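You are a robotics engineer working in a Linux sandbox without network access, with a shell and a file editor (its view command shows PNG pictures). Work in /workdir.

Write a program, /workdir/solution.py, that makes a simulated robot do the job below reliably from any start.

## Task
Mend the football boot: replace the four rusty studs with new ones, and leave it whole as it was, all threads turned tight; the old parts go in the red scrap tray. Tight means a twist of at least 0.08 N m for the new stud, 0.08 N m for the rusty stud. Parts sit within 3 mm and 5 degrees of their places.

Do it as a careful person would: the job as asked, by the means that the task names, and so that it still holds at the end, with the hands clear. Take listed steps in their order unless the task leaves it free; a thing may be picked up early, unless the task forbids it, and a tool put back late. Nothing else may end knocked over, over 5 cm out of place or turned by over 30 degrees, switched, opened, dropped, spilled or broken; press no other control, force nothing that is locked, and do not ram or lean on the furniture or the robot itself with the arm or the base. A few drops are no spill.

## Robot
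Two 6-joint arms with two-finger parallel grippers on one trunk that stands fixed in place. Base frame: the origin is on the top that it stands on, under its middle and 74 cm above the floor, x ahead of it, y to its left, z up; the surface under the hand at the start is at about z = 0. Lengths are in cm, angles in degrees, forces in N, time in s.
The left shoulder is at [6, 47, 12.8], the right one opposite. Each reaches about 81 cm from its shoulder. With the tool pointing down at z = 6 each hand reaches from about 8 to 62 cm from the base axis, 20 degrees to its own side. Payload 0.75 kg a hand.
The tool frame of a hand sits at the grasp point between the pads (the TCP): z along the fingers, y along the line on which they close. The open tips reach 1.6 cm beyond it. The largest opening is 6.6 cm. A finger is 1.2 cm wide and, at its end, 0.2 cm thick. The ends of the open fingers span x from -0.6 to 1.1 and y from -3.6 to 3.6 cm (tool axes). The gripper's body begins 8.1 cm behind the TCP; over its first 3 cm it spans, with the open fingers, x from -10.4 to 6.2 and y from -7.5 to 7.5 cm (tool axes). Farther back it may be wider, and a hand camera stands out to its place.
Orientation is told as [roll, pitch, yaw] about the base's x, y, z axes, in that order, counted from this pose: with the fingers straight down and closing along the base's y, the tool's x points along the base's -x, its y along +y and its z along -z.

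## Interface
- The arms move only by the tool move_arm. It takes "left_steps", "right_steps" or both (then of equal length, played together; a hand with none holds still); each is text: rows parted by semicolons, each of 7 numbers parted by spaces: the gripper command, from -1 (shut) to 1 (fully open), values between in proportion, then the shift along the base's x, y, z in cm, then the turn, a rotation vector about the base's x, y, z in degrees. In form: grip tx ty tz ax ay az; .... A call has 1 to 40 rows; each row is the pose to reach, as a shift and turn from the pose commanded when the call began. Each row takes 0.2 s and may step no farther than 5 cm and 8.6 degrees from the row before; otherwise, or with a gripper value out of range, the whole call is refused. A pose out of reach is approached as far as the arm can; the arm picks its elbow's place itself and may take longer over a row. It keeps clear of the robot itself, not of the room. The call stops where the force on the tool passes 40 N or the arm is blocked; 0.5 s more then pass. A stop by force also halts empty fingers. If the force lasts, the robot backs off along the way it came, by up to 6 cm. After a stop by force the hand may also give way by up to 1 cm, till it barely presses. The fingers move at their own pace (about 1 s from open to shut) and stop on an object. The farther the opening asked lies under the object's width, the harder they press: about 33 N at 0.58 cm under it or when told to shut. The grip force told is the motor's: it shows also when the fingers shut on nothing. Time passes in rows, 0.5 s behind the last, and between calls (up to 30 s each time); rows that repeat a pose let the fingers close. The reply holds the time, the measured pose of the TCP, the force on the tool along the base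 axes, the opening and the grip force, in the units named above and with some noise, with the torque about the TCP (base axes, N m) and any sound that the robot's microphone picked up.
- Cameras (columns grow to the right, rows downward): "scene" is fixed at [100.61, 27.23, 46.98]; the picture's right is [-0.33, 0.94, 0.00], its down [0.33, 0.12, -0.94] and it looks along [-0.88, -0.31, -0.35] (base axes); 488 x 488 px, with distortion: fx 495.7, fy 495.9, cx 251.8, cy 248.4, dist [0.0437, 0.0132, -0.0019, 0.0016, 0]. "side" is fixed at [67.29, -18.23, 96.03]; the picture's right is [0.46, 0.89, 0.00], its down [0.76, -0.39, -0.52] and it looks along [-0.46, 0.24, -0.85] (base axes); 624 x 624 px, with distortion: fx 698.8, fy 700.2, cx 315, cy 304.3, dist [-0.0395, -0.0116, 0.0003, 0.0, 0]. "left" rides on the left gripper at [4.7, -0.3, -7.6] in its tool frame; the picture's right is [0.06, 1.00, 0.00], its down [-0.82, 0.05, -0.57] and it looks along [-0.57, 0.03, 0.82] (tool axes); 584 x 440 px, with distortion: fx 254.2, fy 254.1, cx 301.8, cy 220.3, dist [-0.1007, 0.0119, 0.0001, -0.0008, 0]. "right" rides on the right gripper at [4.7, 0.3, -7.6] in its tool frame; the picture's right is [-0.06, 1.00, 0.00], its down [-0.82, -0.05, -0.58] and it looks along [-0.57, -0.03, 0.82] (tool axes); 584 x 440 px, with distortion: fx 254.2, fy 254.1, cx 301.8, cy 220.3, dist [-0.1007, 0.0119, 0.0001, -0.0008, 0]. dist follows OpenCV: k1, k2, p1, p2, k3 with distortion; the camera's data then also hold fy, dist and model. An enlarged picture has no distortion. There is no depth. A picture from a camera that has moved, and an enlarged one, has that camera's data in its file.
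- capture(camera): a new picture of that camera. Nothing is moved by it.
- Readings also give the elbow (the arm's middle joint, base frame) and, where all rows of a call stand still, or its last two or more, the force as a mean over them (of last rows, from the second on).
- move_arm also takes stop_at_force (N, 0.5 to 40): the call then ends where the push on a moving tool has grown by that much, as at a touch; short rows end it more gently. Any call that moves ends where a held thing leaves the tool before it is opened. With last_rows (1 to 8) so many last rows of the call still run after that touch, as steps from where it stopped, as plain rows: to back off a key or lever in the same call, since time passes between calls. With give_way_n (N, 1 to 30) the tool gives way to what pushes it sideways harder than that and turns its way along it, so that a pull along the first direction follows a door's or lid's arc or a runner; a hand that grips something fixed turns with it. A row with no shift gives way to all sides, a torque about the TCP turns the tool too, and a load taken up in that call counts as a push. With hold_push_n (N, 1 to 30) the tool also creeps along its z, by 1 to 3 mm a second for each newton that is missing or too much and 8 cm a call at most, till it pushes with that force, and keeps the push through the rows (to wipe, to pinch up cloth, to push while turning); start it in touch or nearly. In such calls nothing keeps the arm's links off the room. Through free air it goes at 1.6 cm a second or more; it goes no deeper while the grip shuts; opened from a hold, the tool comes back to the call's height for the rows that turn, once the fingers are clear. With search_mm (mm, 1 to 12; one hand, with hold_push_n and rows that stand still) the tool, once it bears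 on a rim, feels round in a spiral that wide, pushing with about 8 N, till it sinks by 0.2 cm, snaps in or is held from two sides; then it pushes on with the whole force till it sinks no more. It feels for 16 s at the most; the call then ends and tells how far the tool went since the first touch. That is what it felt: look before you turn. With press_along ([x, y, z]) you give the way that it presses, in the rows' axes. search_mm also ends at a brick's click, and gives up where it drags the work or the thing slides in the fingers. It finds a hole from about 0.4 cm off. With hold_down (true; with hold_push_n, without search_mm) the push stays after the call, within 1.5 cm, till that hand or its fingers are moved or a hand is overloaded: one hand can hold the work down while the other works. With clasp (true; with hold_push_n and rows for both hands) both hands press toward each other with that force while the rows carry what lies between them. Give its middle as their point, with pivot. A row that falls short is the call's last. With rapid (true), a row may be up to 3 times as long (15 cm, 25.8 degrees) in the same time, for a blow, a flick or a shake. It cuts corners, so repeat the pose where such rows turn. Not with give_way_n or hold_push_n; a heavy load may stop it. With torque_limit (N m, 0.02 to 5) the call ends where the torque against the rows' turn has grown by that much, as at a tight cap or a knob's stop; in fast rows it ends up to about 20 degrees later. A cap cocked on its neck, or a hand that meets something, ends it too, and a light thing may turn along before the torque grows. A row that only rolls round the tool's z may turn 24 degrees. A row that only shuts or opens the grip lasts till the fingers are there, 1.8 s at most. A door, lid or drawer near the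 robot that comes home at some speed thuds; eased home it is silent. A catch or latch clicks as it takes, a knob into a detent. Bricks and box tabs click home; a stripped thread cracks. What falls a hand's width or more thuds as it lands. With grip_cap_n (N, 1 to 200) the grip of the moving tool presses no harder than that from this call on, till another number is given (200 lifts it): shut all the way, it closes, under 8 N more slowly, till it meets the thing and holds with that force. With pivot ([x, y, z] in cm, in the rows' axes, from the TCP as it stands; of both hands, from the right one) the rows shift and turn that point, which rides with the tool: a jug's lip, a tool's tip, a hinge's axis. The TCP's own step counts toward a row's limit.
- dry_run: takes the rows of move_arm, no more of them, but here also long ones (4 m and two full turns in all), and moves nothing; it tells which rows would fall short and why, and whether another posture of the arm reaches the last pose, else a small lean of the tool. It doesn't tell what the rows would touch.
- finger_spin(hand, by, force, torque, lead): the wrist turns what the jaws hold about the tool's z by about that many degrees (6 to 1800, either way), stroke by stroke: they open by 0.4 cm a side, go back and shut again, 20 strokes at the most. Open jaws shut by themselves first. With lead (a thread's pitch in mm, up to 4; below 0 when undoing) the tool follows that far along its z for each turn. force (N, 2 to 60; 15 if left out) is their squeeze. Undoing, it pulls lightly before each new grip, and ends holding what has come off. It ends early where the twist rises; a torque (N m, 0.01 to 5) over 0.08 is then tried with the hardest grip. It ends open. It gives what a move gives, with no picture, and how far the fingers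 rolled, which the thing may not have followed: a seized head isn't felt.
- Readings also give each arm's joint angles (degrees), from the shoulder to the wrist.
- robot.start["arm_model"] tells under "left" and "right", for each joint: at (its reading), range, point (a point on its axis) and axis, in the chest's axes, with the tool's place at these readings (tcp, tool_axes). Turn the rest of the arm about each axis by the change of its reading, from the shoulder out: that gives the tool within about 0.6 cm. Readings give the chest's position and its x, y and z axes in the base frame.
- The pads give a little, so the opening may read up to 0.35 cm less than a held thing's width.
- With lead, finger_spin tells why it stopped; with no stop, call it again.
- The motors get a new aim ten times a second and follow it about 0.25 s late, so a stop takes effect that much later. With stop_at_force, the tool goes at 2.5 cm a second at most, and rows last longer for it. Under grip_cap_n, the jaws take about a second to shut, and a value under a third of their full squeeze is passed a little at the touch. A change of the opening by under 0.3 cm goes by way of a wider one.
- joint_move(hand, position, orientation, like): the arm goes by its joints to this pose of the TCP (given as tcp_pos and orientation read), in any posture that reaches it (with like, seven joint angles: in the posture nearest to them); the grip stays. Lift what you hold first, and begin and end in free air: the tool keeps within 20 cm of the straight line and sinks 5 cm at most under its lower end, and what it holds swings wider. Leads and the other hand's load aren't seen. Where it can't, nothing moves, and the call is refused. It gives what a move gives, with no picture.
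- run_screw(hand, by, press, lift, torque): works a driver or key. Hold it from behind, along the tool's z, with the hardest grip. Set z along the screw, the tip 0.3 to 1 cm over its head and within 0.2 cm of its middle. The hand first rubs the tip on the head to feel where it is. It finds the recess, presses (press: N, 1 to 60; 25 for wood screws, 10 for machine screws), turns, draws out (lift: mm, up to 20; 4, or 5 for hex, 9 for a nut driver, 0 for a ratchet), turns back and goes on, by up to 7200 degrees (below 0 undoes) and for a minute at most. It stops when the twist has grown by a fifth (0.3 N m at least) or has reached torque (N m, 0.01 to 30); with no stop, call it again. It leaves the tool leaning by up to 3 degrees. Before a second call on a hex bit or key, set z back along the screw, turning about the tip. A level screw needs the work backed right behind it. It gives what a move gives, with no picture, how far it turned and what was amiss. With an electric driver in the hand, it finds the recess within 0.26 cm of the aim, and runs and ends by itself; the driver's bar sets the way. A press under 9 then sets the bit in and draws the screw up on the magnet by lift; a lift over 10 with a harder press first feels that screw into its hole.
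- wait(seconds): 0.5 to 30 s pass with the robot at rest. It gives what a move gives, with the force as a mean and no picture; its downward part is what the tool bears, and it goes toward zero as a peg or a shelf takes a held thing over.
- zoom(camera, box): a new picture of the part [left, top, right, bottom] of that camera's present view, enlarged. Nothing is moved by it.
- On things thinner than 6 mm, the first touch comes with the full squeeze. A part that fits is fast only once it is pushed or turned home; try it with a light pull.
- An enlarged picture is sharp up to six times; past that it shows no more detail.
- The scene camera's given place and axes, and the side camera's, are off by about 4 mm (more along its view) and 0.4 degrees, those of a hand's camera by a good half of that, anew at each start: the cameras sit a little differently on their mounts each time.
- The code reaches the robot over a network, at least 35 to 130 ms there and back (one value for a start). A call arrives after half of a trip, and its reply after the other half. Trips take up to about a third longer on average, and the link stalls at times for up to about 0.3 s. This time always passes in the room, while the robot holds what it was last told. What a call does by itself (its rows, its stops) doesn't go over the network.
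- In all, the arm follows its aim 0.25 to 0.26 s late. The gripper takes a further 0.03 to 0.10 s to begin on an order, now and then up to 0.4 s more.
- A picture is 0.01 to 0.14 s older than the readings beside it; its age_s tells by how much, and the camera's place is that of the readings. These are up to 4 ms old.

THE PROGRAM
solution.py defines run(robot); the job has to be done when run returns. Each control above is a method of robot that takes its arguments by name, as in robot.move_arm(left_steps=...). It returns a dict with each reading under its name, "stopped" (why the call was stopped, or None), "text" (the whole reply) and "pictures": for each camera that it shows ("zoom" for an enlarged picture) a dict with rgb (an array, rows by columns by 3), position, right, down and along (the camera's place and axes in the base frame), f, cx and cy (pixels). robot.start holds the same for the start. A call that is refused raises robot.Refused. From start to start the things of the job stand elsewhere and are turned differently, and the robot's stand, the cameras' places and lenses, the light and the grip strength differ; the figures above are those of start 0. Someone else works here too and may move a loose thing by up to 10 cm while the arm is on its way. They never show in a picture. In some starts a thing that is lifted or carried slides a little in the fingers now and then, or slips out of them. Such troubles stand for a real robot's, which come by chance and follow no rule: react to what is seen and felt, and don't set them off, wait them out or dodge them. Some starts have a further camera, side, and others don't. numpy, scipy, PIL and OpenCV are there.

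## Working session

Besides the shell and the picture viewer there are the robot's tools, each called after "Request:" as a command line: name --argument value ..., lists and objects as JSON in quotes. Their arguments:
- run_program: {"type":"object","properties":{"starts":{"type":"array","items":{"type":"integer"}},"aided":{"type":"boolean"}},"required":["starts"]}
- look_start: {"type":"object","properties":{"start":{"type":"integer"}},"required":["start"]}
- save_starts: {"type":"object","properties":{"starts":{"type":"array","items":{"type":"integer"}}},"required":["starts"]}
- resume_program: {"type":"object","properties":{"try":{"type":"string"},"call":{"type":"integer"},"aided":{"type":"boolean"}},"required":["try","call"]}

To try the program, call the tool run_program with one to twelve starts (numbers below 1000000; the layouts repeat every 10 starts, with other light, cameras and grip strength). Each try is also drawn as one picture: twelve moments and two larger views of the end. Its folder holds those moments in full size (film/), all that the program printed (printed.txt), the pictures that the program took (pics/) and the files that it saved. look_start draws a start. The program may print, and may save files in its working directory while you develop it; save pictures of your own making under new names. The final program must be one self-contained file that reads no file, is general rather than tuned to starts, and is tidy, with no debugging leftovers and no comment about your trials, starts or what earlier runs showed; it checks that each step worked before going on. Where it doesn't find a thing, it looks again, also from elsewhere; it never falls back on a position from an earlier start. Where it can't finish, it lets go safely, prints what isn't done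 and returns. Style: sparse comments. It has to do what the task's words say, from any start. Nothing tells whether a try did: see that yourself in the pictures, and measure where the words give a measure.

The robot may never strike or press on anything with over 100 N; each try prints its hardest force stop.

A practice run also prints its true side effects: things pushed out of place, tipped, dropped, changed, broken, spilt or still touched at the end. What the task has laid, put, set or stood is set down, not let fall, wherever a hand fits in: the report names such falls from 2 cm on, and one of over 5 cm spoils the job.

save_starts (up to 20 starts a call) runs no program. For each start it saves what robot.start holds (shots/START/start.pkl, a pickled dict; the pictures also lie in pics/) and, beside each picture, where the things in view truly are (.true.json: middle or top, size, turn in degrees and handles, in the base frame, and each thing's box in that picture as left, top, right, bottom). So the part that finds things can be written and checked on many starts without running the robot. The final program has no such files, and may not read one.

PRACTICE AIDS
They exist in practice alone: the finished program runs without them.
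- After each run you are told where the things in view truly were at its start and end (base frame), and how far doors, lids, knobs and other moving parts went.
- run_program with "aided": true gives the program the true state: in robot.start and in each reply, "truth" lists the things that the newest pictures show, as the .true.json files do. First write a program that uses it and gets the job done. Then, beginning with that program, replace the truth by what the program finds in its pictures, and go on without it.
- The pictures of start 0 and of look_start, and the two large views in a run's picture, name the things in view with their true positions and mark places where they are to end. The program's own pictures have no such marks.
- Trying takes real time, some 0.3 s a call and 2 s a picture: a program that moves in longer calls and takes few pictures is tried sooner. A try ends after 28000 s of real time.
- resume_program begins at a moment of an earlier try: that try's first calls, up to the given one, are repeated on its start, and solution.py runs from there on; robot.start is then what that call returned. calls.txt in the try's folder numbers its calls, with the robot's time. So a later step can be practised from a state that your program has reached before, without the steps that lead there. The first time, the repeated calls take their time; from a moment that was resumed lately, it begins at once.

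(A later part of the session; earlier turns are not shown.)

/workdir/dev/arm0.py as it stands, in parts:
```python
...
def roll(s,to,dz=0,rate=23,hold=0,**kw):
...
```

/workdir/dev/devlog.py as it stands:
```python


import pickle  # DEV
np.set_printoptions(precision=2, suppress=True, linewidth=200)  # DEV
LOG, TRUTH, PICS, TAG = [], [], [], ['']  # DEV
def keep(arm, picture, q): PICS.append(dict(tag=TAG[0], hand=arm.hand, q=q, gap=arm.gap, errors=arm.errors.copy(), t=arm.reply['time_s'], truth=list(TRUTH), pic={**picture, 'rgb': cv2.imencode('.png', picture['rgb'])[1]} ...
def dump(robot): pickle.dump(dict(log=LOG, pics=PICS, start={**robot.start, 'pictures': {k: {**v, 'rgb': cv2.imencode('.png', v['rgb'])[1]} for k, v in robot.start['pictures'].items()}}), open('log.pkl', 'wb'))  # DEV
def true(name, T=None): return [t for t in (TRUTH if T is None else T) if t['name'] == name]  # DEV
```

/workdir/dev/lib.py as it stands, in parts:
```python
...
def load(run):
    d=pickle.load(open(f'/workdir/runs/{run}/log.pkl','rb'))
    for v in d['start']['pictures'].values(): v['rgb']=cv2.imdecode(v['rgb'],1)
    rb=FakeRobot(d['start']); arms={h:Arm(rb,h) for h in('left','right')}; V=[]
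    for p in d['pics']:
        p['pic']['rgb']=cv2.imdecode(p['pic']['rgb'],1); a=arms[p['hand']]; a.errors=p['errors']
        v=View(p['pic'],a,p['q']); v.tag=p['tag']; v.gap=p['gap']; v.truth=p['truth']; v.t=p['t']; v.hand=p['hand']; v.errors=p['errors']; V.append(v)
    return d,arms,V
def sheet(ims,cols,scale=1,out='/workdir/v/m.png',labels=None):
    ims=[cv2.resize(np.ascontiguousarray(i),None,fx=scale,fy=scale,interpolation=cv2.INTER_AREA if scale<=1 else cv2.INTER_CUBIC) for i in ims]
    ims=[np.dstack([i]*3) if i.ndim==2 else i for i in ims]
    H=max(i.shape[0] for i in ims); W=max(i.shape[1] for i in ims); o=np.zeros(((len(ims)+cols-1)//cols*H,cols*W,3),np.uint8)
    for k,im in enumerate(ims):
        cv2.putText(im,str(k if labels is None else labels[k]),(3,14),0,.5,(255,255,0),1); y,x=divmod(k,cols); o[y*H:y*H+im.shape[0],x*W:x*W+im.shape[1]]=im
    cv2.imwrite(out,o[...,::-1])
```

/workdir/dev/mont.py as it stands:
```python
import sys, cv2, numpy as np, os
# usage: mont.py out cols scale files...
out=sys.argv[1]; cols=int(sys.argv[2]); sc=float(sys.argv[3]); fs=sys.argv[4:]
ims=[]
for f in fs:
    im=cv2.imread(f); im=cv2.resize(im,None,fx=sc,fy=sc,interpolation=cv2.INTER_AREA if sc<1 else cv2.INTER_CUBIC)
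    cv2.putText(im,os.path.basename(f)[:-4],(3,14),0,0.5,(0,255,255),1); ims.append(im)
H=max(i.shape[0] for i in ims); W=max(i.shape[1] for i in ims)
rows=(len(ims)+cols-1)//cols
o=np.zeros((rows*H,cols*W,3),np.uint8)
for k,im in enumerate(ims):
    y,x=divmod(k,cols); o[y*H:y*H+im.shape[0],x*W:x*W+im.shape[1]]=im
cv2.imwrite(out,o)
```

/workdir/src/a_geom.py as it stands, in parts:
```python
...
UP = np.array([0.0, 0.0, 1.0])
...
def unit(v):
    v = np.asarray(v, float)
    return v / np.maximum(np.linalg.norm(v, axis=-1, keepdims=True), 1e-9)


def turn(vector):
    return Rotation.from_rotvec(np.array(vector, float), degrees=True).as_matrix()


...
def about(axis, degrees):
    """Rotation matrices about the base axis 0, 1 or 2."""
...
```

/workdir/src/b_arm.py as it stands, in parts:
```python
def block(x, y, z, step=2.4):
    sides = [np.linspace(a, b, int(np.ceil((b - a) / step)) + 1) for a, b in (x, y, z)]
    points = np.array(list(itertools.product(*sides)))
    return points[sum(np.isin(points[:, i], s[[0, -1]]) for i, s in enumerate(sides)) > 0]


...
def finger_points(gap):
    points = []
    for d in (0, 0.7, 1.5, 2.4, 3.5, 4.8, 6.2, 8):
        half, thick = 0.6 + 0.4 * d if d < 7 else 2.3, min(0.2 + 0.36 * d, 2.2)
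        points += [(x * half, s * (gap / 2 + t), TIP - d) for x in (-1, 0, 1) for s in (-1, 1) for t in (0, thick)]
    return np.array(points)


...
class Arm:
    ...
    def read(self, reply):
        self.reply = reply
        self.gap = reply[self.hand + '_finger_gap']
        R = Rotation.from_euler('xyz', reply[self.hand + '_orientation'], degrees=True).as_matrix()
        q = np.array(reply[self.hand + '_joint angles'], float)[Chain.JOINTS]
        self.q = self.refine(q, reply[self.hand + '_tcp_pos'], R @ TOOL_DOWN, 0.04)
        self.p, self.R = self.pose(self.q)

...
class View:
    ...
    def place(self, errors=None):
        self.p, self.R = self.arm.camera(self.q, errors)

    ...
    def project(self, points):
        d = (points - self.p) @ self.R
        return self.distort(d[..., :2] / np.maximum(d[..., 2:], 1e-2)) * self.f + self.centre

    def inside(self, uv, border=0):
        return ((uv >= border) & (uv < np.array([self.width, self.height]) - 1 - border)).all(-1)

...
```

View /workdir/v/m.png

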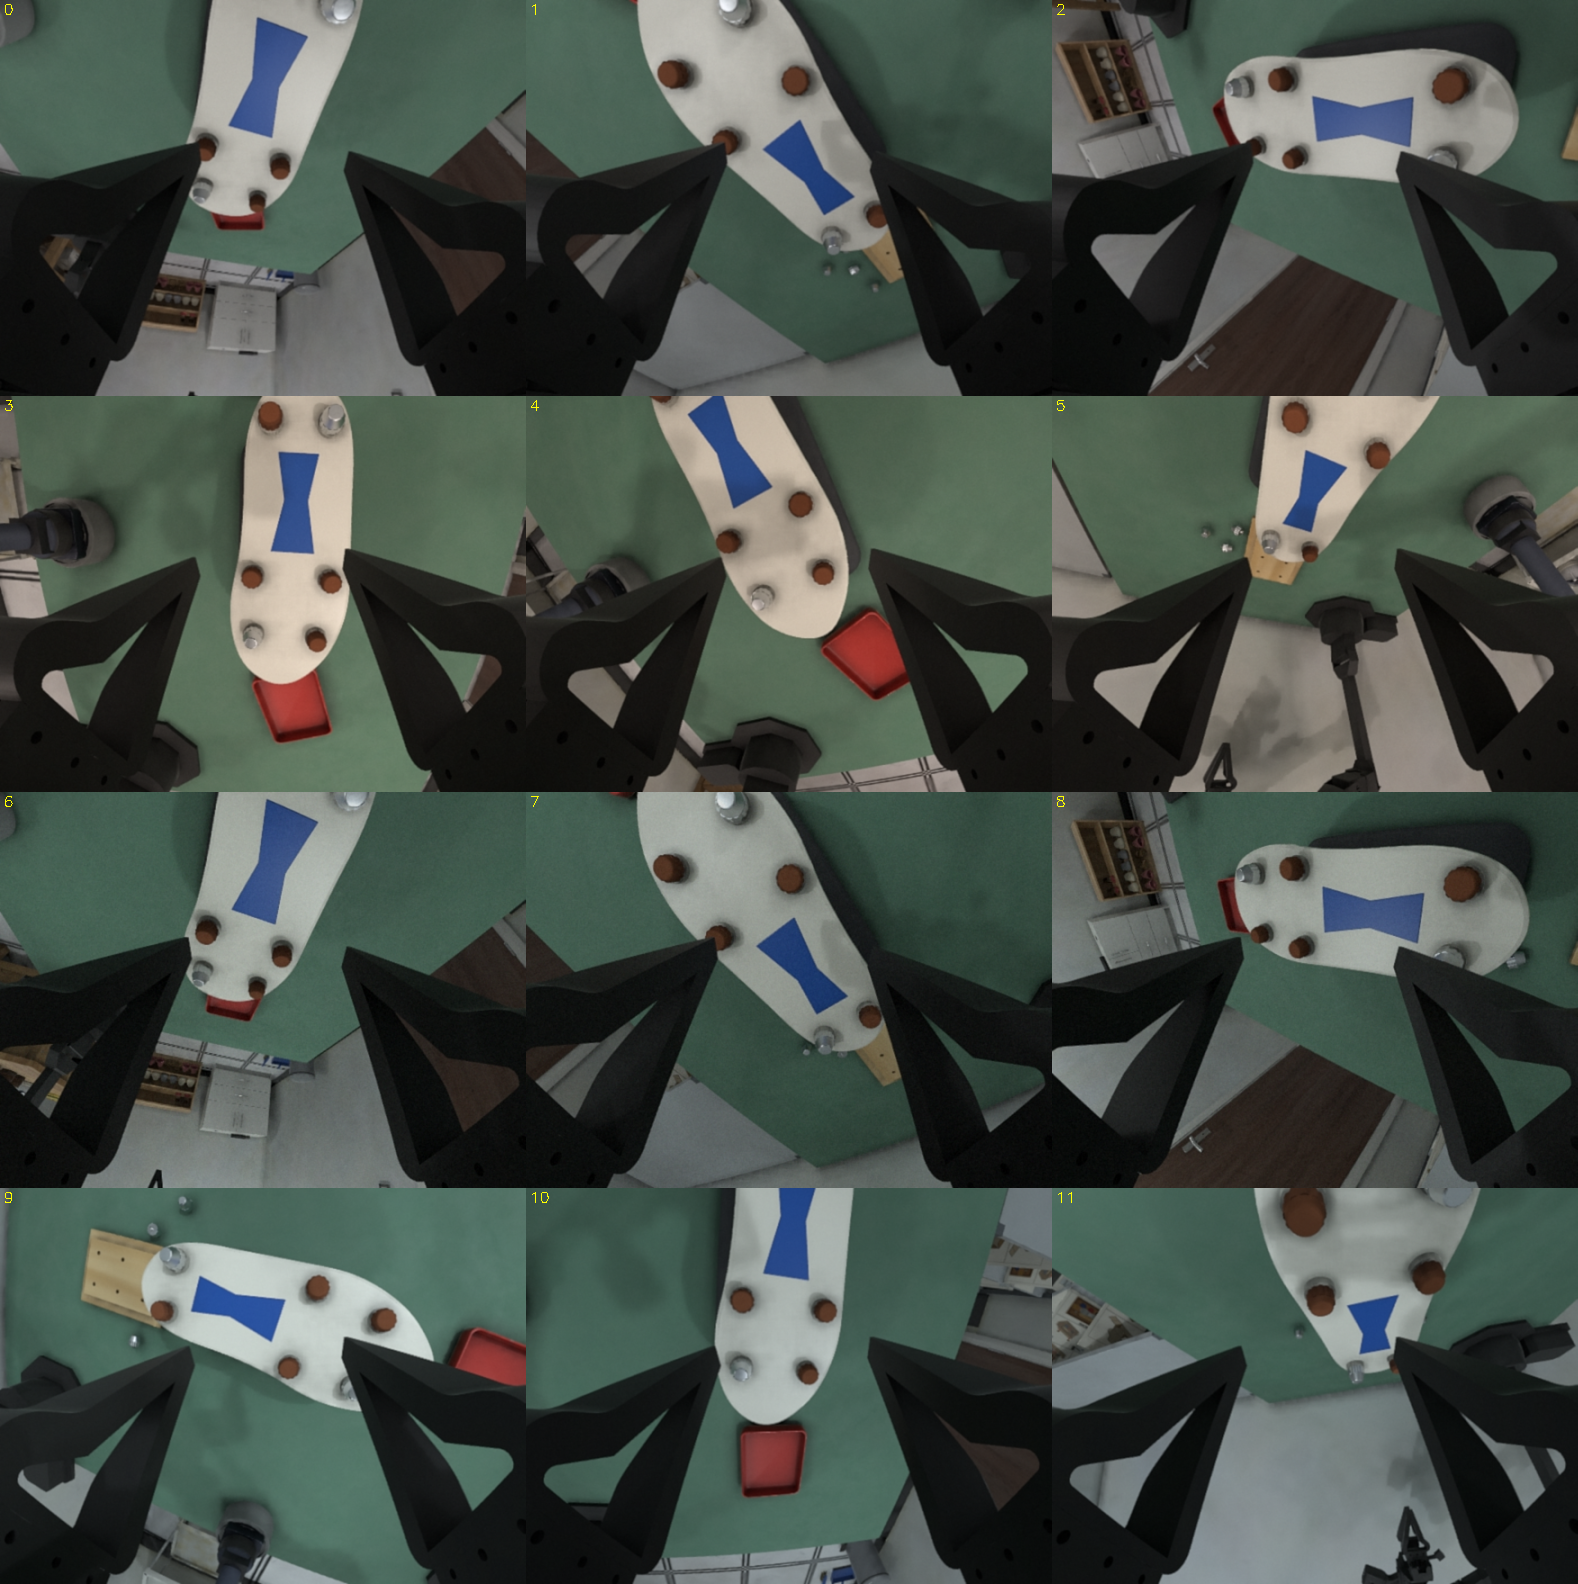

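```bash
cd /workdir; python3 dev/mont.py v/m.png 3 .9 runs/008_start0/pics/{017,068,072,073,086}_zoom.png runs/008_start0/pics/087_left.png 2>&1 || ls runs/008_start0/pics runs/009_start0/pics
```

```text
(no output)
```

View /workdir/v/m.png

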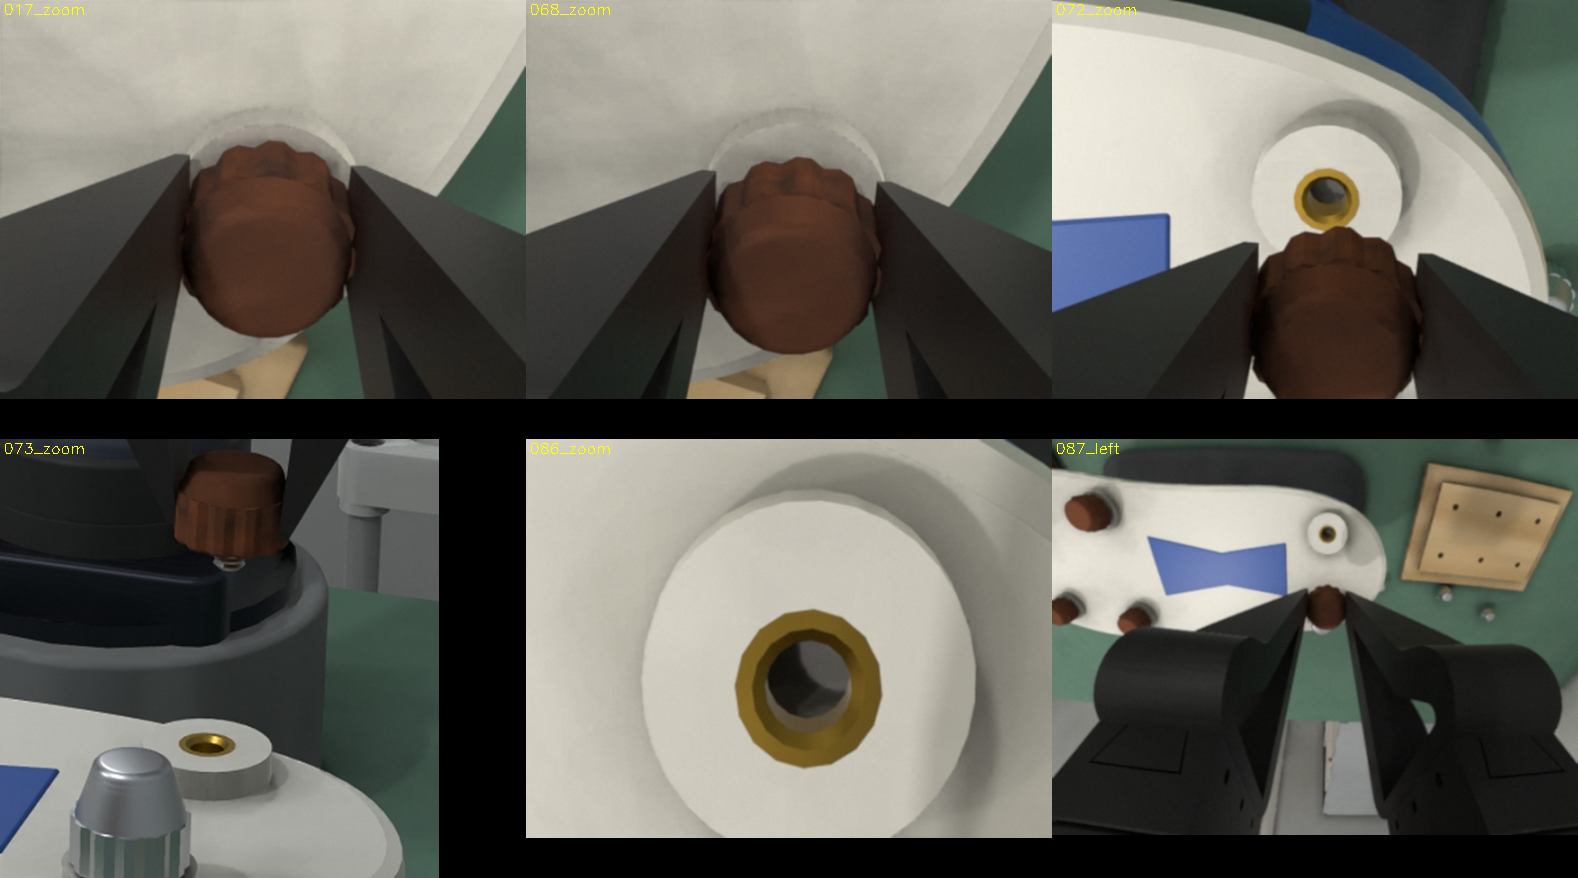

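```bash
cd /workdir; cat > src/c_boot.py <<'E'


# The boot in its own frame, heel towards +y.
SOLE_Z, SEAT_Z = 14.17, 14.5
INLAY = np.array([(-1.75, 0.37), (2.0, 0.37), (1.1, 4.64), (1.7, 8.3), (-1.5, 8.3), (-0.85, 4.65)])
SEATS = np.array([(-2.25, 10.5), (2.35, 10.5), (-3.2, -1.9), (3.5, -1.9), (-3.0, -7.5), (2.9, -7.5)])
SOLE = np.array([(0, -14.2), (3, -12), (4.7, -7.5), (5, -3), (3.8, 5), (3.8, 10.5), (2.5, 13.3), (0, 14.2),
                 (-2.5, 13.3), (-3.8, 10.5), (-3.6, 5), (-4.8, -3), (-4.7, -7.5), (-3, -12)])
# Stud outlines as (radius, height over the middle of the collar).
NEW_SHAPE = np.array([(0, -0.9), (0.23, -0.9), (0.23, -0.4), (0.86, -0.4), (0.86, 0.4), (0.8, 0.4), (0.55, 1.18),
                      (0.43, 1.3), (0, 1.3)])
RUSTY_SHAPE = np.array([(0, -0.9), (0.23, -0.9), (0.23, -0.4), (0.86, -0.4), (0.86, 0.4), (0.8, 0.4), (0.7, 0.7),
                        (0.58, 0.8), (0, 0.8)])
RING = 0.46


def circle(n):
    a = np.linspace(0, 2 * np.pi, n, endpoint=False)
    return np.c_[np.cos(a), np.sin(a), np.zeros(n)]


def sample(image, uv):
    flat = np.clip(uv, -9, 9999).reshape(-1, 2).astype(np.float32)
    grid = np.resize(flat, (-(-len(flat) // 1024), 1024, 2))
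    values = cv2.remap(image, grid, None, cv2.INTER_LINEAR)
    return values.reshape((-1,) + image.shape[2:])[:len(flat)].reshape(uv.shape[:-1] + image.shape[2:])


def unhidden(view, holding=False):
    """1 for the pixels that the fingers, or a stud between them, do not cover."""
    p, R = view.arm.pose(view.q)
    points = finger_points(view.gap)
    parts = [points[(points[:, 1] * side > 0) & (points[:, 2] < near) & (points[:, 2] > far)]
             for side in (-1, 1) for near, far in ((2, -3.5), (-3, -9))]
    if holding:
        parts.append(block((-1.1, 1.1), (-1, 1), (0, 2)))
    mask = np.zeros((view.height, view.width), np.uint8)
    for part in parts:
        cv2.fillConvexPoly(mask, cv2.convexHull(view.project(p + part @ R.T).clip(-2e4, 2e4).astype(np.int32)), 1)
    return (cv2.distanceTransform(1 - mask, cv2.DIST_L2, 3) > 0.025 * view.f[0]).astype(np.float32)


def top_view(view, image, z, corner, size, step):
    """The picture as it lies on a level plane; rows run along x, columns along y."""
    x, y = np.meshgrid(*[corner[i] + step * np.arange(int(size[i] / step)) for i in (0, 1)], indexing='ij')
    points = np.stack([x, y, np.full_like(x, z)], -1)
    rays = unit(points - view.p)
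    seen = (rays @ view.R[:, 2] > 0.5) & (rays[..., 2] < -0.35)
    return sample(image, view.project(points)) * seen.reshape(seen.shape + (1,) * (image.ndim - 2))


def place_points(pose, points):
    """Points of the boot in the base frame; a pose is x, y, z and a turn about the middle of the sole."""
    middle = SOLE_Z * UP
    return (points - middle) @ turn(pose[3:]).T + middle + pose[:3]


def spot_boot(view, yaws, holding=False):
    """Rough pose of the boot from its blue inlay and pale sole, or None."""
    rgb = cv2.GaussianBlur(view.rgb.astype(np.float32), (0, 0), 1)
    r, g, b = np.moveaxis(rgb, -1, 0)
    blue = (b > 1.35 * r) & (b > 1.2 * g) & (b > 50)
    pale = (rgb.min(-1) > 0.72 * rgb.max(-1)) & (g > 0.55 * np.percentile(g, 99))
    maps = np.dstack([blue, pale, ~blue & ~pale]).astype(np.float32) * unhidden(view, holding)[..., None]
    step, corner, half = 0.3, np.array([-10.0, -45.0]), 57
    top = top_view(view, maps, SOLE_Z, corner, (90, 90), step)
    best = 0, None
    for yaw in yaws:
        sole, inlay = [cv2.fillPoly(np.zeros((2 * half + 1,) * 2, np.float32), [np.int32(
            16 * ((outline @ about(2, yaw)[:2, :2].T)[:, ::-1] / step + half))], 1, shift=4) for outline in (SOLE, INLAY)]
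        rim = cv2.dilate(sole, np.ones((9, 9))) - sole
        pattern = np.dstack([8 * inlay - 2 * sole, 0.4 * sole - 3 * inlay - 0.6 * rim, 0.3 * rim - 0.4 * sole - 3 * inlay])
        _, score, _, (column, row) = cv2.minMaxLoc(cv2.matchTemplate(top, pattern.astype(np.float32), cv2.TM_CCORR))
        blue_area = (top[row:, column:][:2 * half + 1, :2 * half + 1, 0] * inlay).sum() * step ** 2
        if score > best[0] and blue_area > 4:
            best = score, np.r_[corner + step * (np.array([row, column]) + half), 0, 0, 0, yaw]
    return best[1]


def outline_marks(view, pose, states):
    """Edge points of the inlay, the rusty studs and the empty sockets: place, outward direction, colour channel."""
    t = np.linspace(0.12, 0.88, 7)[:, None, None]
    corners = np.c_[INLAY, np.full(6, SOLE_Z)]
    sides = np.roll(corners, -1, 0) - corners
    points = [(corners + t * sides).reshape(-1, 3)]
    tangents = [np.tile(sides, (7, 1))]
    kinds = [0] * 42
    ring = circle(12)
    for seat, state in zip(SEATS, states):
        if state == 'empty':
            points.append(np.r_[seat, SEAT_Z] + RING * ring)
            tangents.append(np.cross(UP, ring))
            kinds += [2] * 12
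    points, tangents = np.vstack(points), np.vstack(tangents)
    along = unit(view.project(place_points(pose, points + 0.01 * tangents)) - view.project(place_points(pose, points)))
    normals = along[:, ::-1] * [-1, 1]
    hull = np.vstack([radius * circle(48) + (height + 0.4) * UP for radius, height in RUSTY_SHAPE[[3, 4, 6, 7]]])
    for seat, state in zip(SEATS, states):
        if state == 'rusty':
            solid = np.r_[seat, SEAT_Z] + hull
            outermost = (view.project(place_points(pose, solid)) @ ring[:, :2].T).argmax(0)
            points, normals = np.vstack([points, solid[outermost]]), np.vstack([normals, ring[:, :2]])
            kinds += [1] * 12
    return points, normals, np.array(kinds)


def find_edges(view, channels, free, pose, states, reach):
    """Where those edges lie in the picture, within `reach` pixels of where they are expected."""
    points, normals, kinds = outline_marks(view, pose, states)
    world = place_points(pose, points)
    offsets = np.arange(-reach - 2.5, reach + 2.6, 0.5)
    uv = view.project(world)[:, None] + offsets[:, None] * normals[:, None]
    profile = sample(channels, uv)[np.arange(len(kinds)), :, kinds]
    drop = ndimage.correlate1d(profile, np.array([1, 2, 3, 2, 0, -2, -3, -2, -1]) / 8)[:, 4:-4]
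    k = drop.argmax(1).clip(1, drop.shape[1] - 2)
    a, b, c = [drop[np.arange(len(k)), k + i] for i in (-1, 0, 1)]
    shift = offsets[k + 4] + 0.25 * (c - a) / np.maximum(2 * b - a - c, 1e-6)
    found = view.project(world) + shift[:, None] * normals
    visible = (sample(free, found) > 0.99) & view.inside(found, 5) & (unit(world - view.p) @ view.R[:, 2] > 0.55)
    good = visible & (b >= np.maximum(a, c)) & (b > np.array([0.1, 0.035, 0.1])[kinds])
    return points[good], normals[good], found[good], kinds[good], good.sum() / max(visible.sum(), 1)


def edge_errors(view, pose):
    points, normals, found, kinds, _ = view.edges
    miss = ((view.project(place_points(pose, points)) - found) * normals).sum(1)
    return miss / np.array([0.3, 0.6, 0.3])[kinds]


def fit_view(view, guess, states, holding=False):
    """Fits the boot to one picture and keeps the edges found in the view; False if it does not match."""
    rgb = view.rgb.astype(np.float32)
    uv = view.project(place_points(guess, np.c_[block((-2.5, 2.5), (-11, 12), (0, 0), 1)[:, :2], np.full(144, SOLE_Z)]))
    colours = sample(rgb * unhidden(view, holding)[..., None], uv)
    colours = colours[colours.min(1) >= 0.7 * colours.min(1).max()]
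    view.white = np.maximum(np.median(colours, 0), 1)
    r, g, b = np.moveaxis(rgb / view.white, -1, 0)
    channels = np.dstack([b - r, r - np.maximum(g, b), -b]).astype(np.float32)
    free, pose = unhidden(view, holding), guess
    for reach in (10, 6, 3, 2):
        view.edges = find_edges(view, channels, free, pose, states, reach)
        pose = least_squares(lambda x: np.r_[edge_errors(view, x) / reach, (x - guess) / [1, 1, 0.5, 2, 2, 3]],
                             pose, loss='cauchy', max_nfev=12).x
    view.boot = pose
    close = np.abs(edge_errors(view, pose)) < 3
    return close.sum() >= 22 and close.mean() * view.edges[4] > 0.65


def seat_states(views, pose):
    """'rusty', 'new' or 'empty' for each seat, by the colours seen at its middle."""
    votes = np.zeros((len(SEATS), 3))
    for view in views:
        rgb = view.rgb.astype(np.float32) / view.white
        free = unhidden(view)
        for i, seat in enumerate(SEATS):
            top, ring = [view.project(place_points(pose, np.r_[seat, z] + 0.38 * circle(12))) for z in (15.2, SEAT_Z)]
            if sample(free, np.vstack([top, ring])).min() > 0.99:
                r, g, b = np.median(sample(rgb, top), 0)
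                rusty = r > 1.35 * g
                r, g, b = np.median(sample(rgb, ring), 0)
                votes[i, 0 if rusty else 2 if g > 1.3 * b and r > g else 1] += 1
    return [('rusty', 'new', 'empty')[v.argmax()] if v.any() else None for v in votes]


def calibrate(arm, views):
    """Finds the arm's joint offsets and camera mount from pictures of the boot; returns its pose and the misfit."""
    spread = np.r_[[3] * 6, 0.3, 0.3, 0.4, 0.25, 0.25, 0.25, 0.3, 0.3, 0.3]

    def boot(x):
        return np.r_[x[15:17], 0, 0, 0, x[17]]

    def errors(x):
        for view in views:
            view.place(x[:15])
        return np.concatenate([edge_errors(view, boot(x)) / 3 for view in views] + [x[:15] / spread])

    x = np.r_[arm.errors, np.median([view.boot[[0, 1, 5]] for view in views], 0)]
    for loss in ('linear', 'soft_l1'):
        x = least_squares(errors, x, loss=loss, f_scale=2, x_scale='jac', max_nfev=25).x
    arm.errors = x[:15]
    errors(x)
    arm.read(arm.reply)
    return boot(x), np.array([np.median(np.abs(edge_errors(view, boot(x)))) for view in views])
E
cat > dev/t1.py <<'E'
exec(open('dev/lib.py').read())
import time
def draw(v):
    im=cv2.resize(v.rgb,None,fx=2,fy=2); im=(im*(0.6+0.4*cv2.resize(unhidden(v),None,fx=2,fy=2))[...,None]).astype(np.uint8); im[...,2]|=(np.uint8(60)*(cv2.resize(unhidden(v),None,fx=2,fy=2)<.5)).astype(np.uint8)
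    for u,e in zip(v.edges[2],edge_errors(v,v.boot)): cv2.circle(im,tuple(np.int32((u*2+.5)*16)),24,(255,255,0) if abs(e)<3 else (255,0,0),-1,cv2.LINE_AA,4)
    return im[:640]
ims=[]; ALL=[]
for run in sys.argv[1:]:
  d,arms,V=load(run)
  for h in('left','right'):
    W=[v for v in V if v.tag=='cal' and v.hand==h]; ok=[]; st=['rusty','new','rusty','rusty','new','rusty']
    for v in W:
        t=time.time(); g=spot_boot(v,range(-180,180,8) if not ok else ok[0].boot[5]+np.arange(-12,13,4)); t1=time.time()
        f=g is not None and fit_view(v,g,st)
        if g is not None: print(h,g[[0,1,5]],f,v.boot,len(v.edges[0]),'%.2f'%v.edges[4],'%.2f'%np.median(abs(edge_errors(v,v.boot))),'%.2f %.2f'%(t1-t,time.time()-t1),v.white); ims.append(draw(v))
        else: print('none')
        if f: ok.append(v)
    t=time.time(); b,e=calibrate(arms[h],ok); print(arms[h].errors,b,e,time.time()-t,seat_states(ok,b)); ALL.append((arms[h],ok,b))
sheet(ims[::4][:6],2,.7)
E
python3 dev/t1.py 016_start4 016_start18
```

```text
left [37.1  4.5  4. ] True [37.07  4.38 -0.26  0.47 -0.83  2.41] 75 0.99 0.81 0.38 0.03 [164.25 170.66 163.3 ]
left [37.4   3.9   2.41] True [37.35  4.06 -0.06  0.35  0.1   2.7 ] 79 1.00 0.55 0.09 0.03 [161.01 167.65 159.91]
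left [36.8   4.5   2.41] True [36.9   4.43 -0.4   0.81  1.15  1.67] 87 0.98 0.73 0.08 0.03 [154.68 161.03 152.74]
left [37.1   4.5   2.41] True [37.2   4.43 -0.29  1.2  -1.17  2.32] 73 0.97 0.71 0.08 0.03 [140.88 146.17 139.62]
left [37.1   4.5   2.41] True [37.    4.31 -0.42  0.75  0.52  2.31] 80 0.95 0.47 0.08 0.03 [151.88 158.72 150.45]
left [37.7   4.2   2.41] True [37.56  4.14 -0.35  1.49  0.44  2.49] 78 1.00 0.61 0.08 0.03 [159.   165.09 156.5 ]
left [37.1   4.2   2.41] True [37.24  4.11 -0.04 -0.61  0.35  1.94] 90 1.00 0.65 0.08 0.02 [146.42 151.95 145.41]
left [37.4   4.5   2.41] True [37.37  4.61 -0.2   1.59 -1.41  2.57] 77 0.99 0.78 0.08 0.03 [153.54 159.06 151.91]
left [36.8   4.2   2.41] True [36.74  4.1  -0.08 -0.54 -0.79  1.67] 64 0.98 0.96 0.08 0.02 [166.16 172.91 165.25]
left [37.7   5.4   2.41] True [37.33  4.68 -0.9   1.42 -0.23  2.09] 78 1.00 0.65 0.08 0.02 [143.86 149.26 142.6 ]
left [37.4   3.6   2.41] True [37.09  3.64  0.37 -1.75 -1.24  1.5 ] 82 0.92 0.70 0.08 0.02 [155.04 161.93 153.57]
left [37.4   3.9   2.41] True [37.46  4.03  0.19 -0.94  0.17  2.59] 88 0.98 0.69 0.08 0.02 [166.05 173.16 164.34]
[ 0.    0.64 -0.68  1.43  0.81 -3.04  0.    0.    0.57  0.02  0.25  0.34  0.07 -0.6   0.  ] [36.59  3.86  0.    0.    0.   -0.79] [1.05 0.79 0.95 2.05 2.19 1.05 0.81 0.98 1.19 1.77 1.18 1.3 ] 0.17975187301635742 ['rusty', 'new', 'rusty', 'rusty', 'new', 'rusty']
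right [35.6  4.2  4. ] True [35.42  3.97  0.4   2.9   9.26  1.24] 89 1.00 0.73 0.31 0.03 [195.17 205.66 201.65]
right [35.3   4.2   1.24] True [35.19  3.82  0.79  1.86  6.54  2.05] 64 1.00 0.32 0.08 0.03 [169.27 178.01 174.25]
right [35.6   8.4  -6.76] True [36.97  3.91  2.4   4.38  4.22 -0.19] 72 0.95 0.88 0.08 0.03 [149.94 159.15 163.39]
right [37.1   9.9  -6.76] False [37.27  9.74  0.03  4.36  0.62 -6.49] 29 0.36 1.34 0.08 0.03 [171.1  180.11 176.06]
right [36.2   4.8   1.24] True [36.08  3.81  1.86  5.03  7.7   0.79] 85 1.00 0.68 0.08 0.03 [169.41 178.16 175.78]
right [35.9   4.5   1.24] True [35.99  3.84  0.63  3.43  7.92 -0.27] 87 0.97 0.72 0.08 0.03 [182.46 192.23 188.27]
right [35.6   3.6  -2.76] True [35.75  3.48 -0.15  2.22  9.31 -0.75] 83 1.00 0.82 0.08 0.03 [166.65 175.52 171.38]
right [35.3   3.9   1.24] True [35.33  3.6  -0.29  1.34  6.54  0.03] 65 1.00 0.39 0.08 0.03 [179.47 188.5  184.48]
right [35.9   4.2   1.24] True [35.8   3.84  0.36  3.98 10.31  0.39] 78 1.00 0.68 0.08 0.03 [166.03 174.38 172.31]
right [34.7   3.   -2.76] True [35.63  2.75 -1.64  0.18  8.68 -1.51] 82 0.98 0.72 0.08 0.03 [172.47 181.72 179.09]
right [35.    2.1  -2.76] True [35.57  2.56 -0.51 -0.96 10.01 -2.  ] 48 0.91 0.64 0.08 0.03 [183. 192. 188.]
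right [35.9   4.2   1.24] True [35.7   3.58  1.18  3.53  7.06  1.6 ] 78 1.00 0.56 0.08 0.03 [167.06 175.6  171.44]
[ 0.    0.13  0.34 -7.45 -1.35  0.78  0.   -0.   -0.23  0.09  0.21  0.11 -0.12 -0.27 -0.01] [39.26  2.13  0.    0.    0.   -1.8 ] [0.83 0.7  1.06 1.18 0.95 1.44 0.85 0.95 0.93 1.07 1.21] 0.2135915756225586 ['rusty', 'new', 'rusty', 'rusty', 'new', 'rusty']
left [32.  -1.2  4. ] True [32.04 -1.26 -0.07 -2.16  0.33  4.26] 72 0.97 0.66 0.35 0.03 [182.27 180.53 173.41]
left [31.7  -1.2   4.26] True [31.76 -1.08 -0.2  -1.95  1.16  4.41] 76 1.00 0.51 0.08 0.02 [184.38 182.7  175.81]
left [31.7  -1.2   4.26] True [32.01 -1.19  0.01 -2.16  2.72  3.74] 84 0.99 0.62 0.08 0.03 [176.07 174.02 167.16]
left [32.6  -0.9   8.26] True [32.17 -1.24 -0.15 -1.97  0.16  4.32] 73 0.96 0.52 0.08 0.03 [167.03 165.62 158.57]
left [31.7  -1.2   0.26] True [32.14 -1.4   0.09 -1.76  1.66  4.18] 79 0.99 0.63 0.08 0.03 [180.72 178.88 170.93]
left [32.   -1.5   4.26] True [31.99 -1.38 -0.17 -0.69  1.3   4.28] 78 1.00 0.89 0.08 0.02 [162.24 160.36 153.16]
left [32.3  -1.2   8.26] True [31.95 -1.33  0.07 -3.57  2.15  3.75] 90 1.00 0.63 0.08 0.03 [183.05 181.73 174.35]
left [32.   -0.9   4.26] True [32.11 -0.95 -0.24 -0.48 -0.22  4.33] 77 1.00 0.98 0.08 0.02 [172.8  170.92 163.7 ]
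left [32.   -0.9   4.26] True [32.07 -1.16 -0.14 -2.78  1.82  3.91] 86 1.00 0.69 0.08 0.02 [174.19 172.86 166.1 ]
left [32.   -0.9   4.26] True [32.1  -0.91 -0.16 -1.68 -0.18  4.2 ] 90 1.00 0.71 0.07 0.02 [176.   174.25 166.3 ]
left [32.   -1.2   4.26] True [31.94 -1.17 -0.1  -2.01  0.69  4.29] 76 0.97 0.68 0.07 0.02 [173.38 171.72 164.8 ]
left [32.   -1.5   4.26] True [31.93 -1.47 -0.09 -0.79 -0.54  4.14] 90 1.00 0.80 0.07 0.02 [182.19 180.3  172.17]
[-0.    0.65  0.09 -0.42  0.81 -3.98 -0.    0.    0.59 -0.05 -0.13 -0.32 -0.39 -0.02  0.05] [31.77 -0.64  0.    0.    0.    0.36] [0.83 1.12 1.12 0.75 1.   1.07 0.91 0.93 0.75 0.92 0.89 0.92] 0.19825959205627441 ['rusty', 'new', 'rusty', 'rusty', 'new', 'rusty']
right [32.6 -1.2  4. ] True [32.49 -1.24 -0.35 -2.31  0.72  3.34] 88 1.00 0.87 0.31 0.03 [212.17 196.87 178.28]
right [32.3  -1.5   3.34] True [31.97 -1.51 -0.66 -1.59 -1.78  3.52] 73 1.00 0.66 0.08 0.03 [187.08 173.54 158.7 ]
right [32.6  -1.2   3.34] True [32.49 -0.6  -0.48 -0.98 -1.23  3.26] 78 1.00 0.98 0.08 0.03 [199.   184.94 166.94]
right [32.6  -1.2   3.34] True [32.47 -0.69 -0.23 -2.54  0.57  3.57] 76 0.97 1.07 0.08 0.03 [207.21 192.71 174.25]
right [32.   -1.5   3.34] True [31.78 -1.07 -0.59 -1.15 -1.36  3.46] 88 0.98 0.90 0.08 0.03 [207.75 192.84 174.05]
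right [32.6  -1.8   3.34] True [32.32 -0.76 -0.84 -1.72 -2.66  3.52] 80 0.95 0.94 0.08 0.03 [203.5  188.14 170.78]
right [32.6  -0.9   3.34] True [32.35 -0.99 -0.16 -2.89 -0.1   3.31] 80 0.99 0.69 0.08 0.03 [237.66 220.71 199.71]
right [32.9  -1.8   3.34] True [32.49 -1.09 -0.94 -0.42 -1.33  3.05] 89 0.99 0.85 0.08 0.03 [192.02 177.26 159.65]
right [32.9  -1.5   7.34] True [32.52 -1.34 -0.91 -1.14  0.3   3.38] 83 1.00 0.84 0.08 0.03 [197.45 184.25 166.45]
right [32.9  -1.2   7.34] True [32.62 -1.26 -0.68 -1.25  0.8   3.33] 90 1.00 0.72 0.08 0.03 [196.1  182.76 167.31]
right [32.3  -0.9   3.34] True [32.33 -0.66 -0.16 -2.07 -0.77  3.46] 60 0.98 0.61 0.08 0.03 [212.   197.14 178.07]
right [32.3  -0.9   3.34] True [32.55 -0.62  0.02 -2.84  0.36  3.1 ] 70 1.00 0.76 0.08 0.03 [202.94 189.88 170.94]
[-0.   -0.5  -0.46  1.2  -0.21  3.32  0.    0.   -0.5   0.37  0.11 -0.1   0.02 -0.14  0.02] [31.96 -0.51  0.    0.    0.    0.53] [0.86 0.71 1.22 1.18 1.08 1.8  0.88 1.11 0.95 0.71 0.82 0.91] 0.1831505298614502 ['rusty', 'new', 'rusty', 'rusty', 'new', 'rusty']
```

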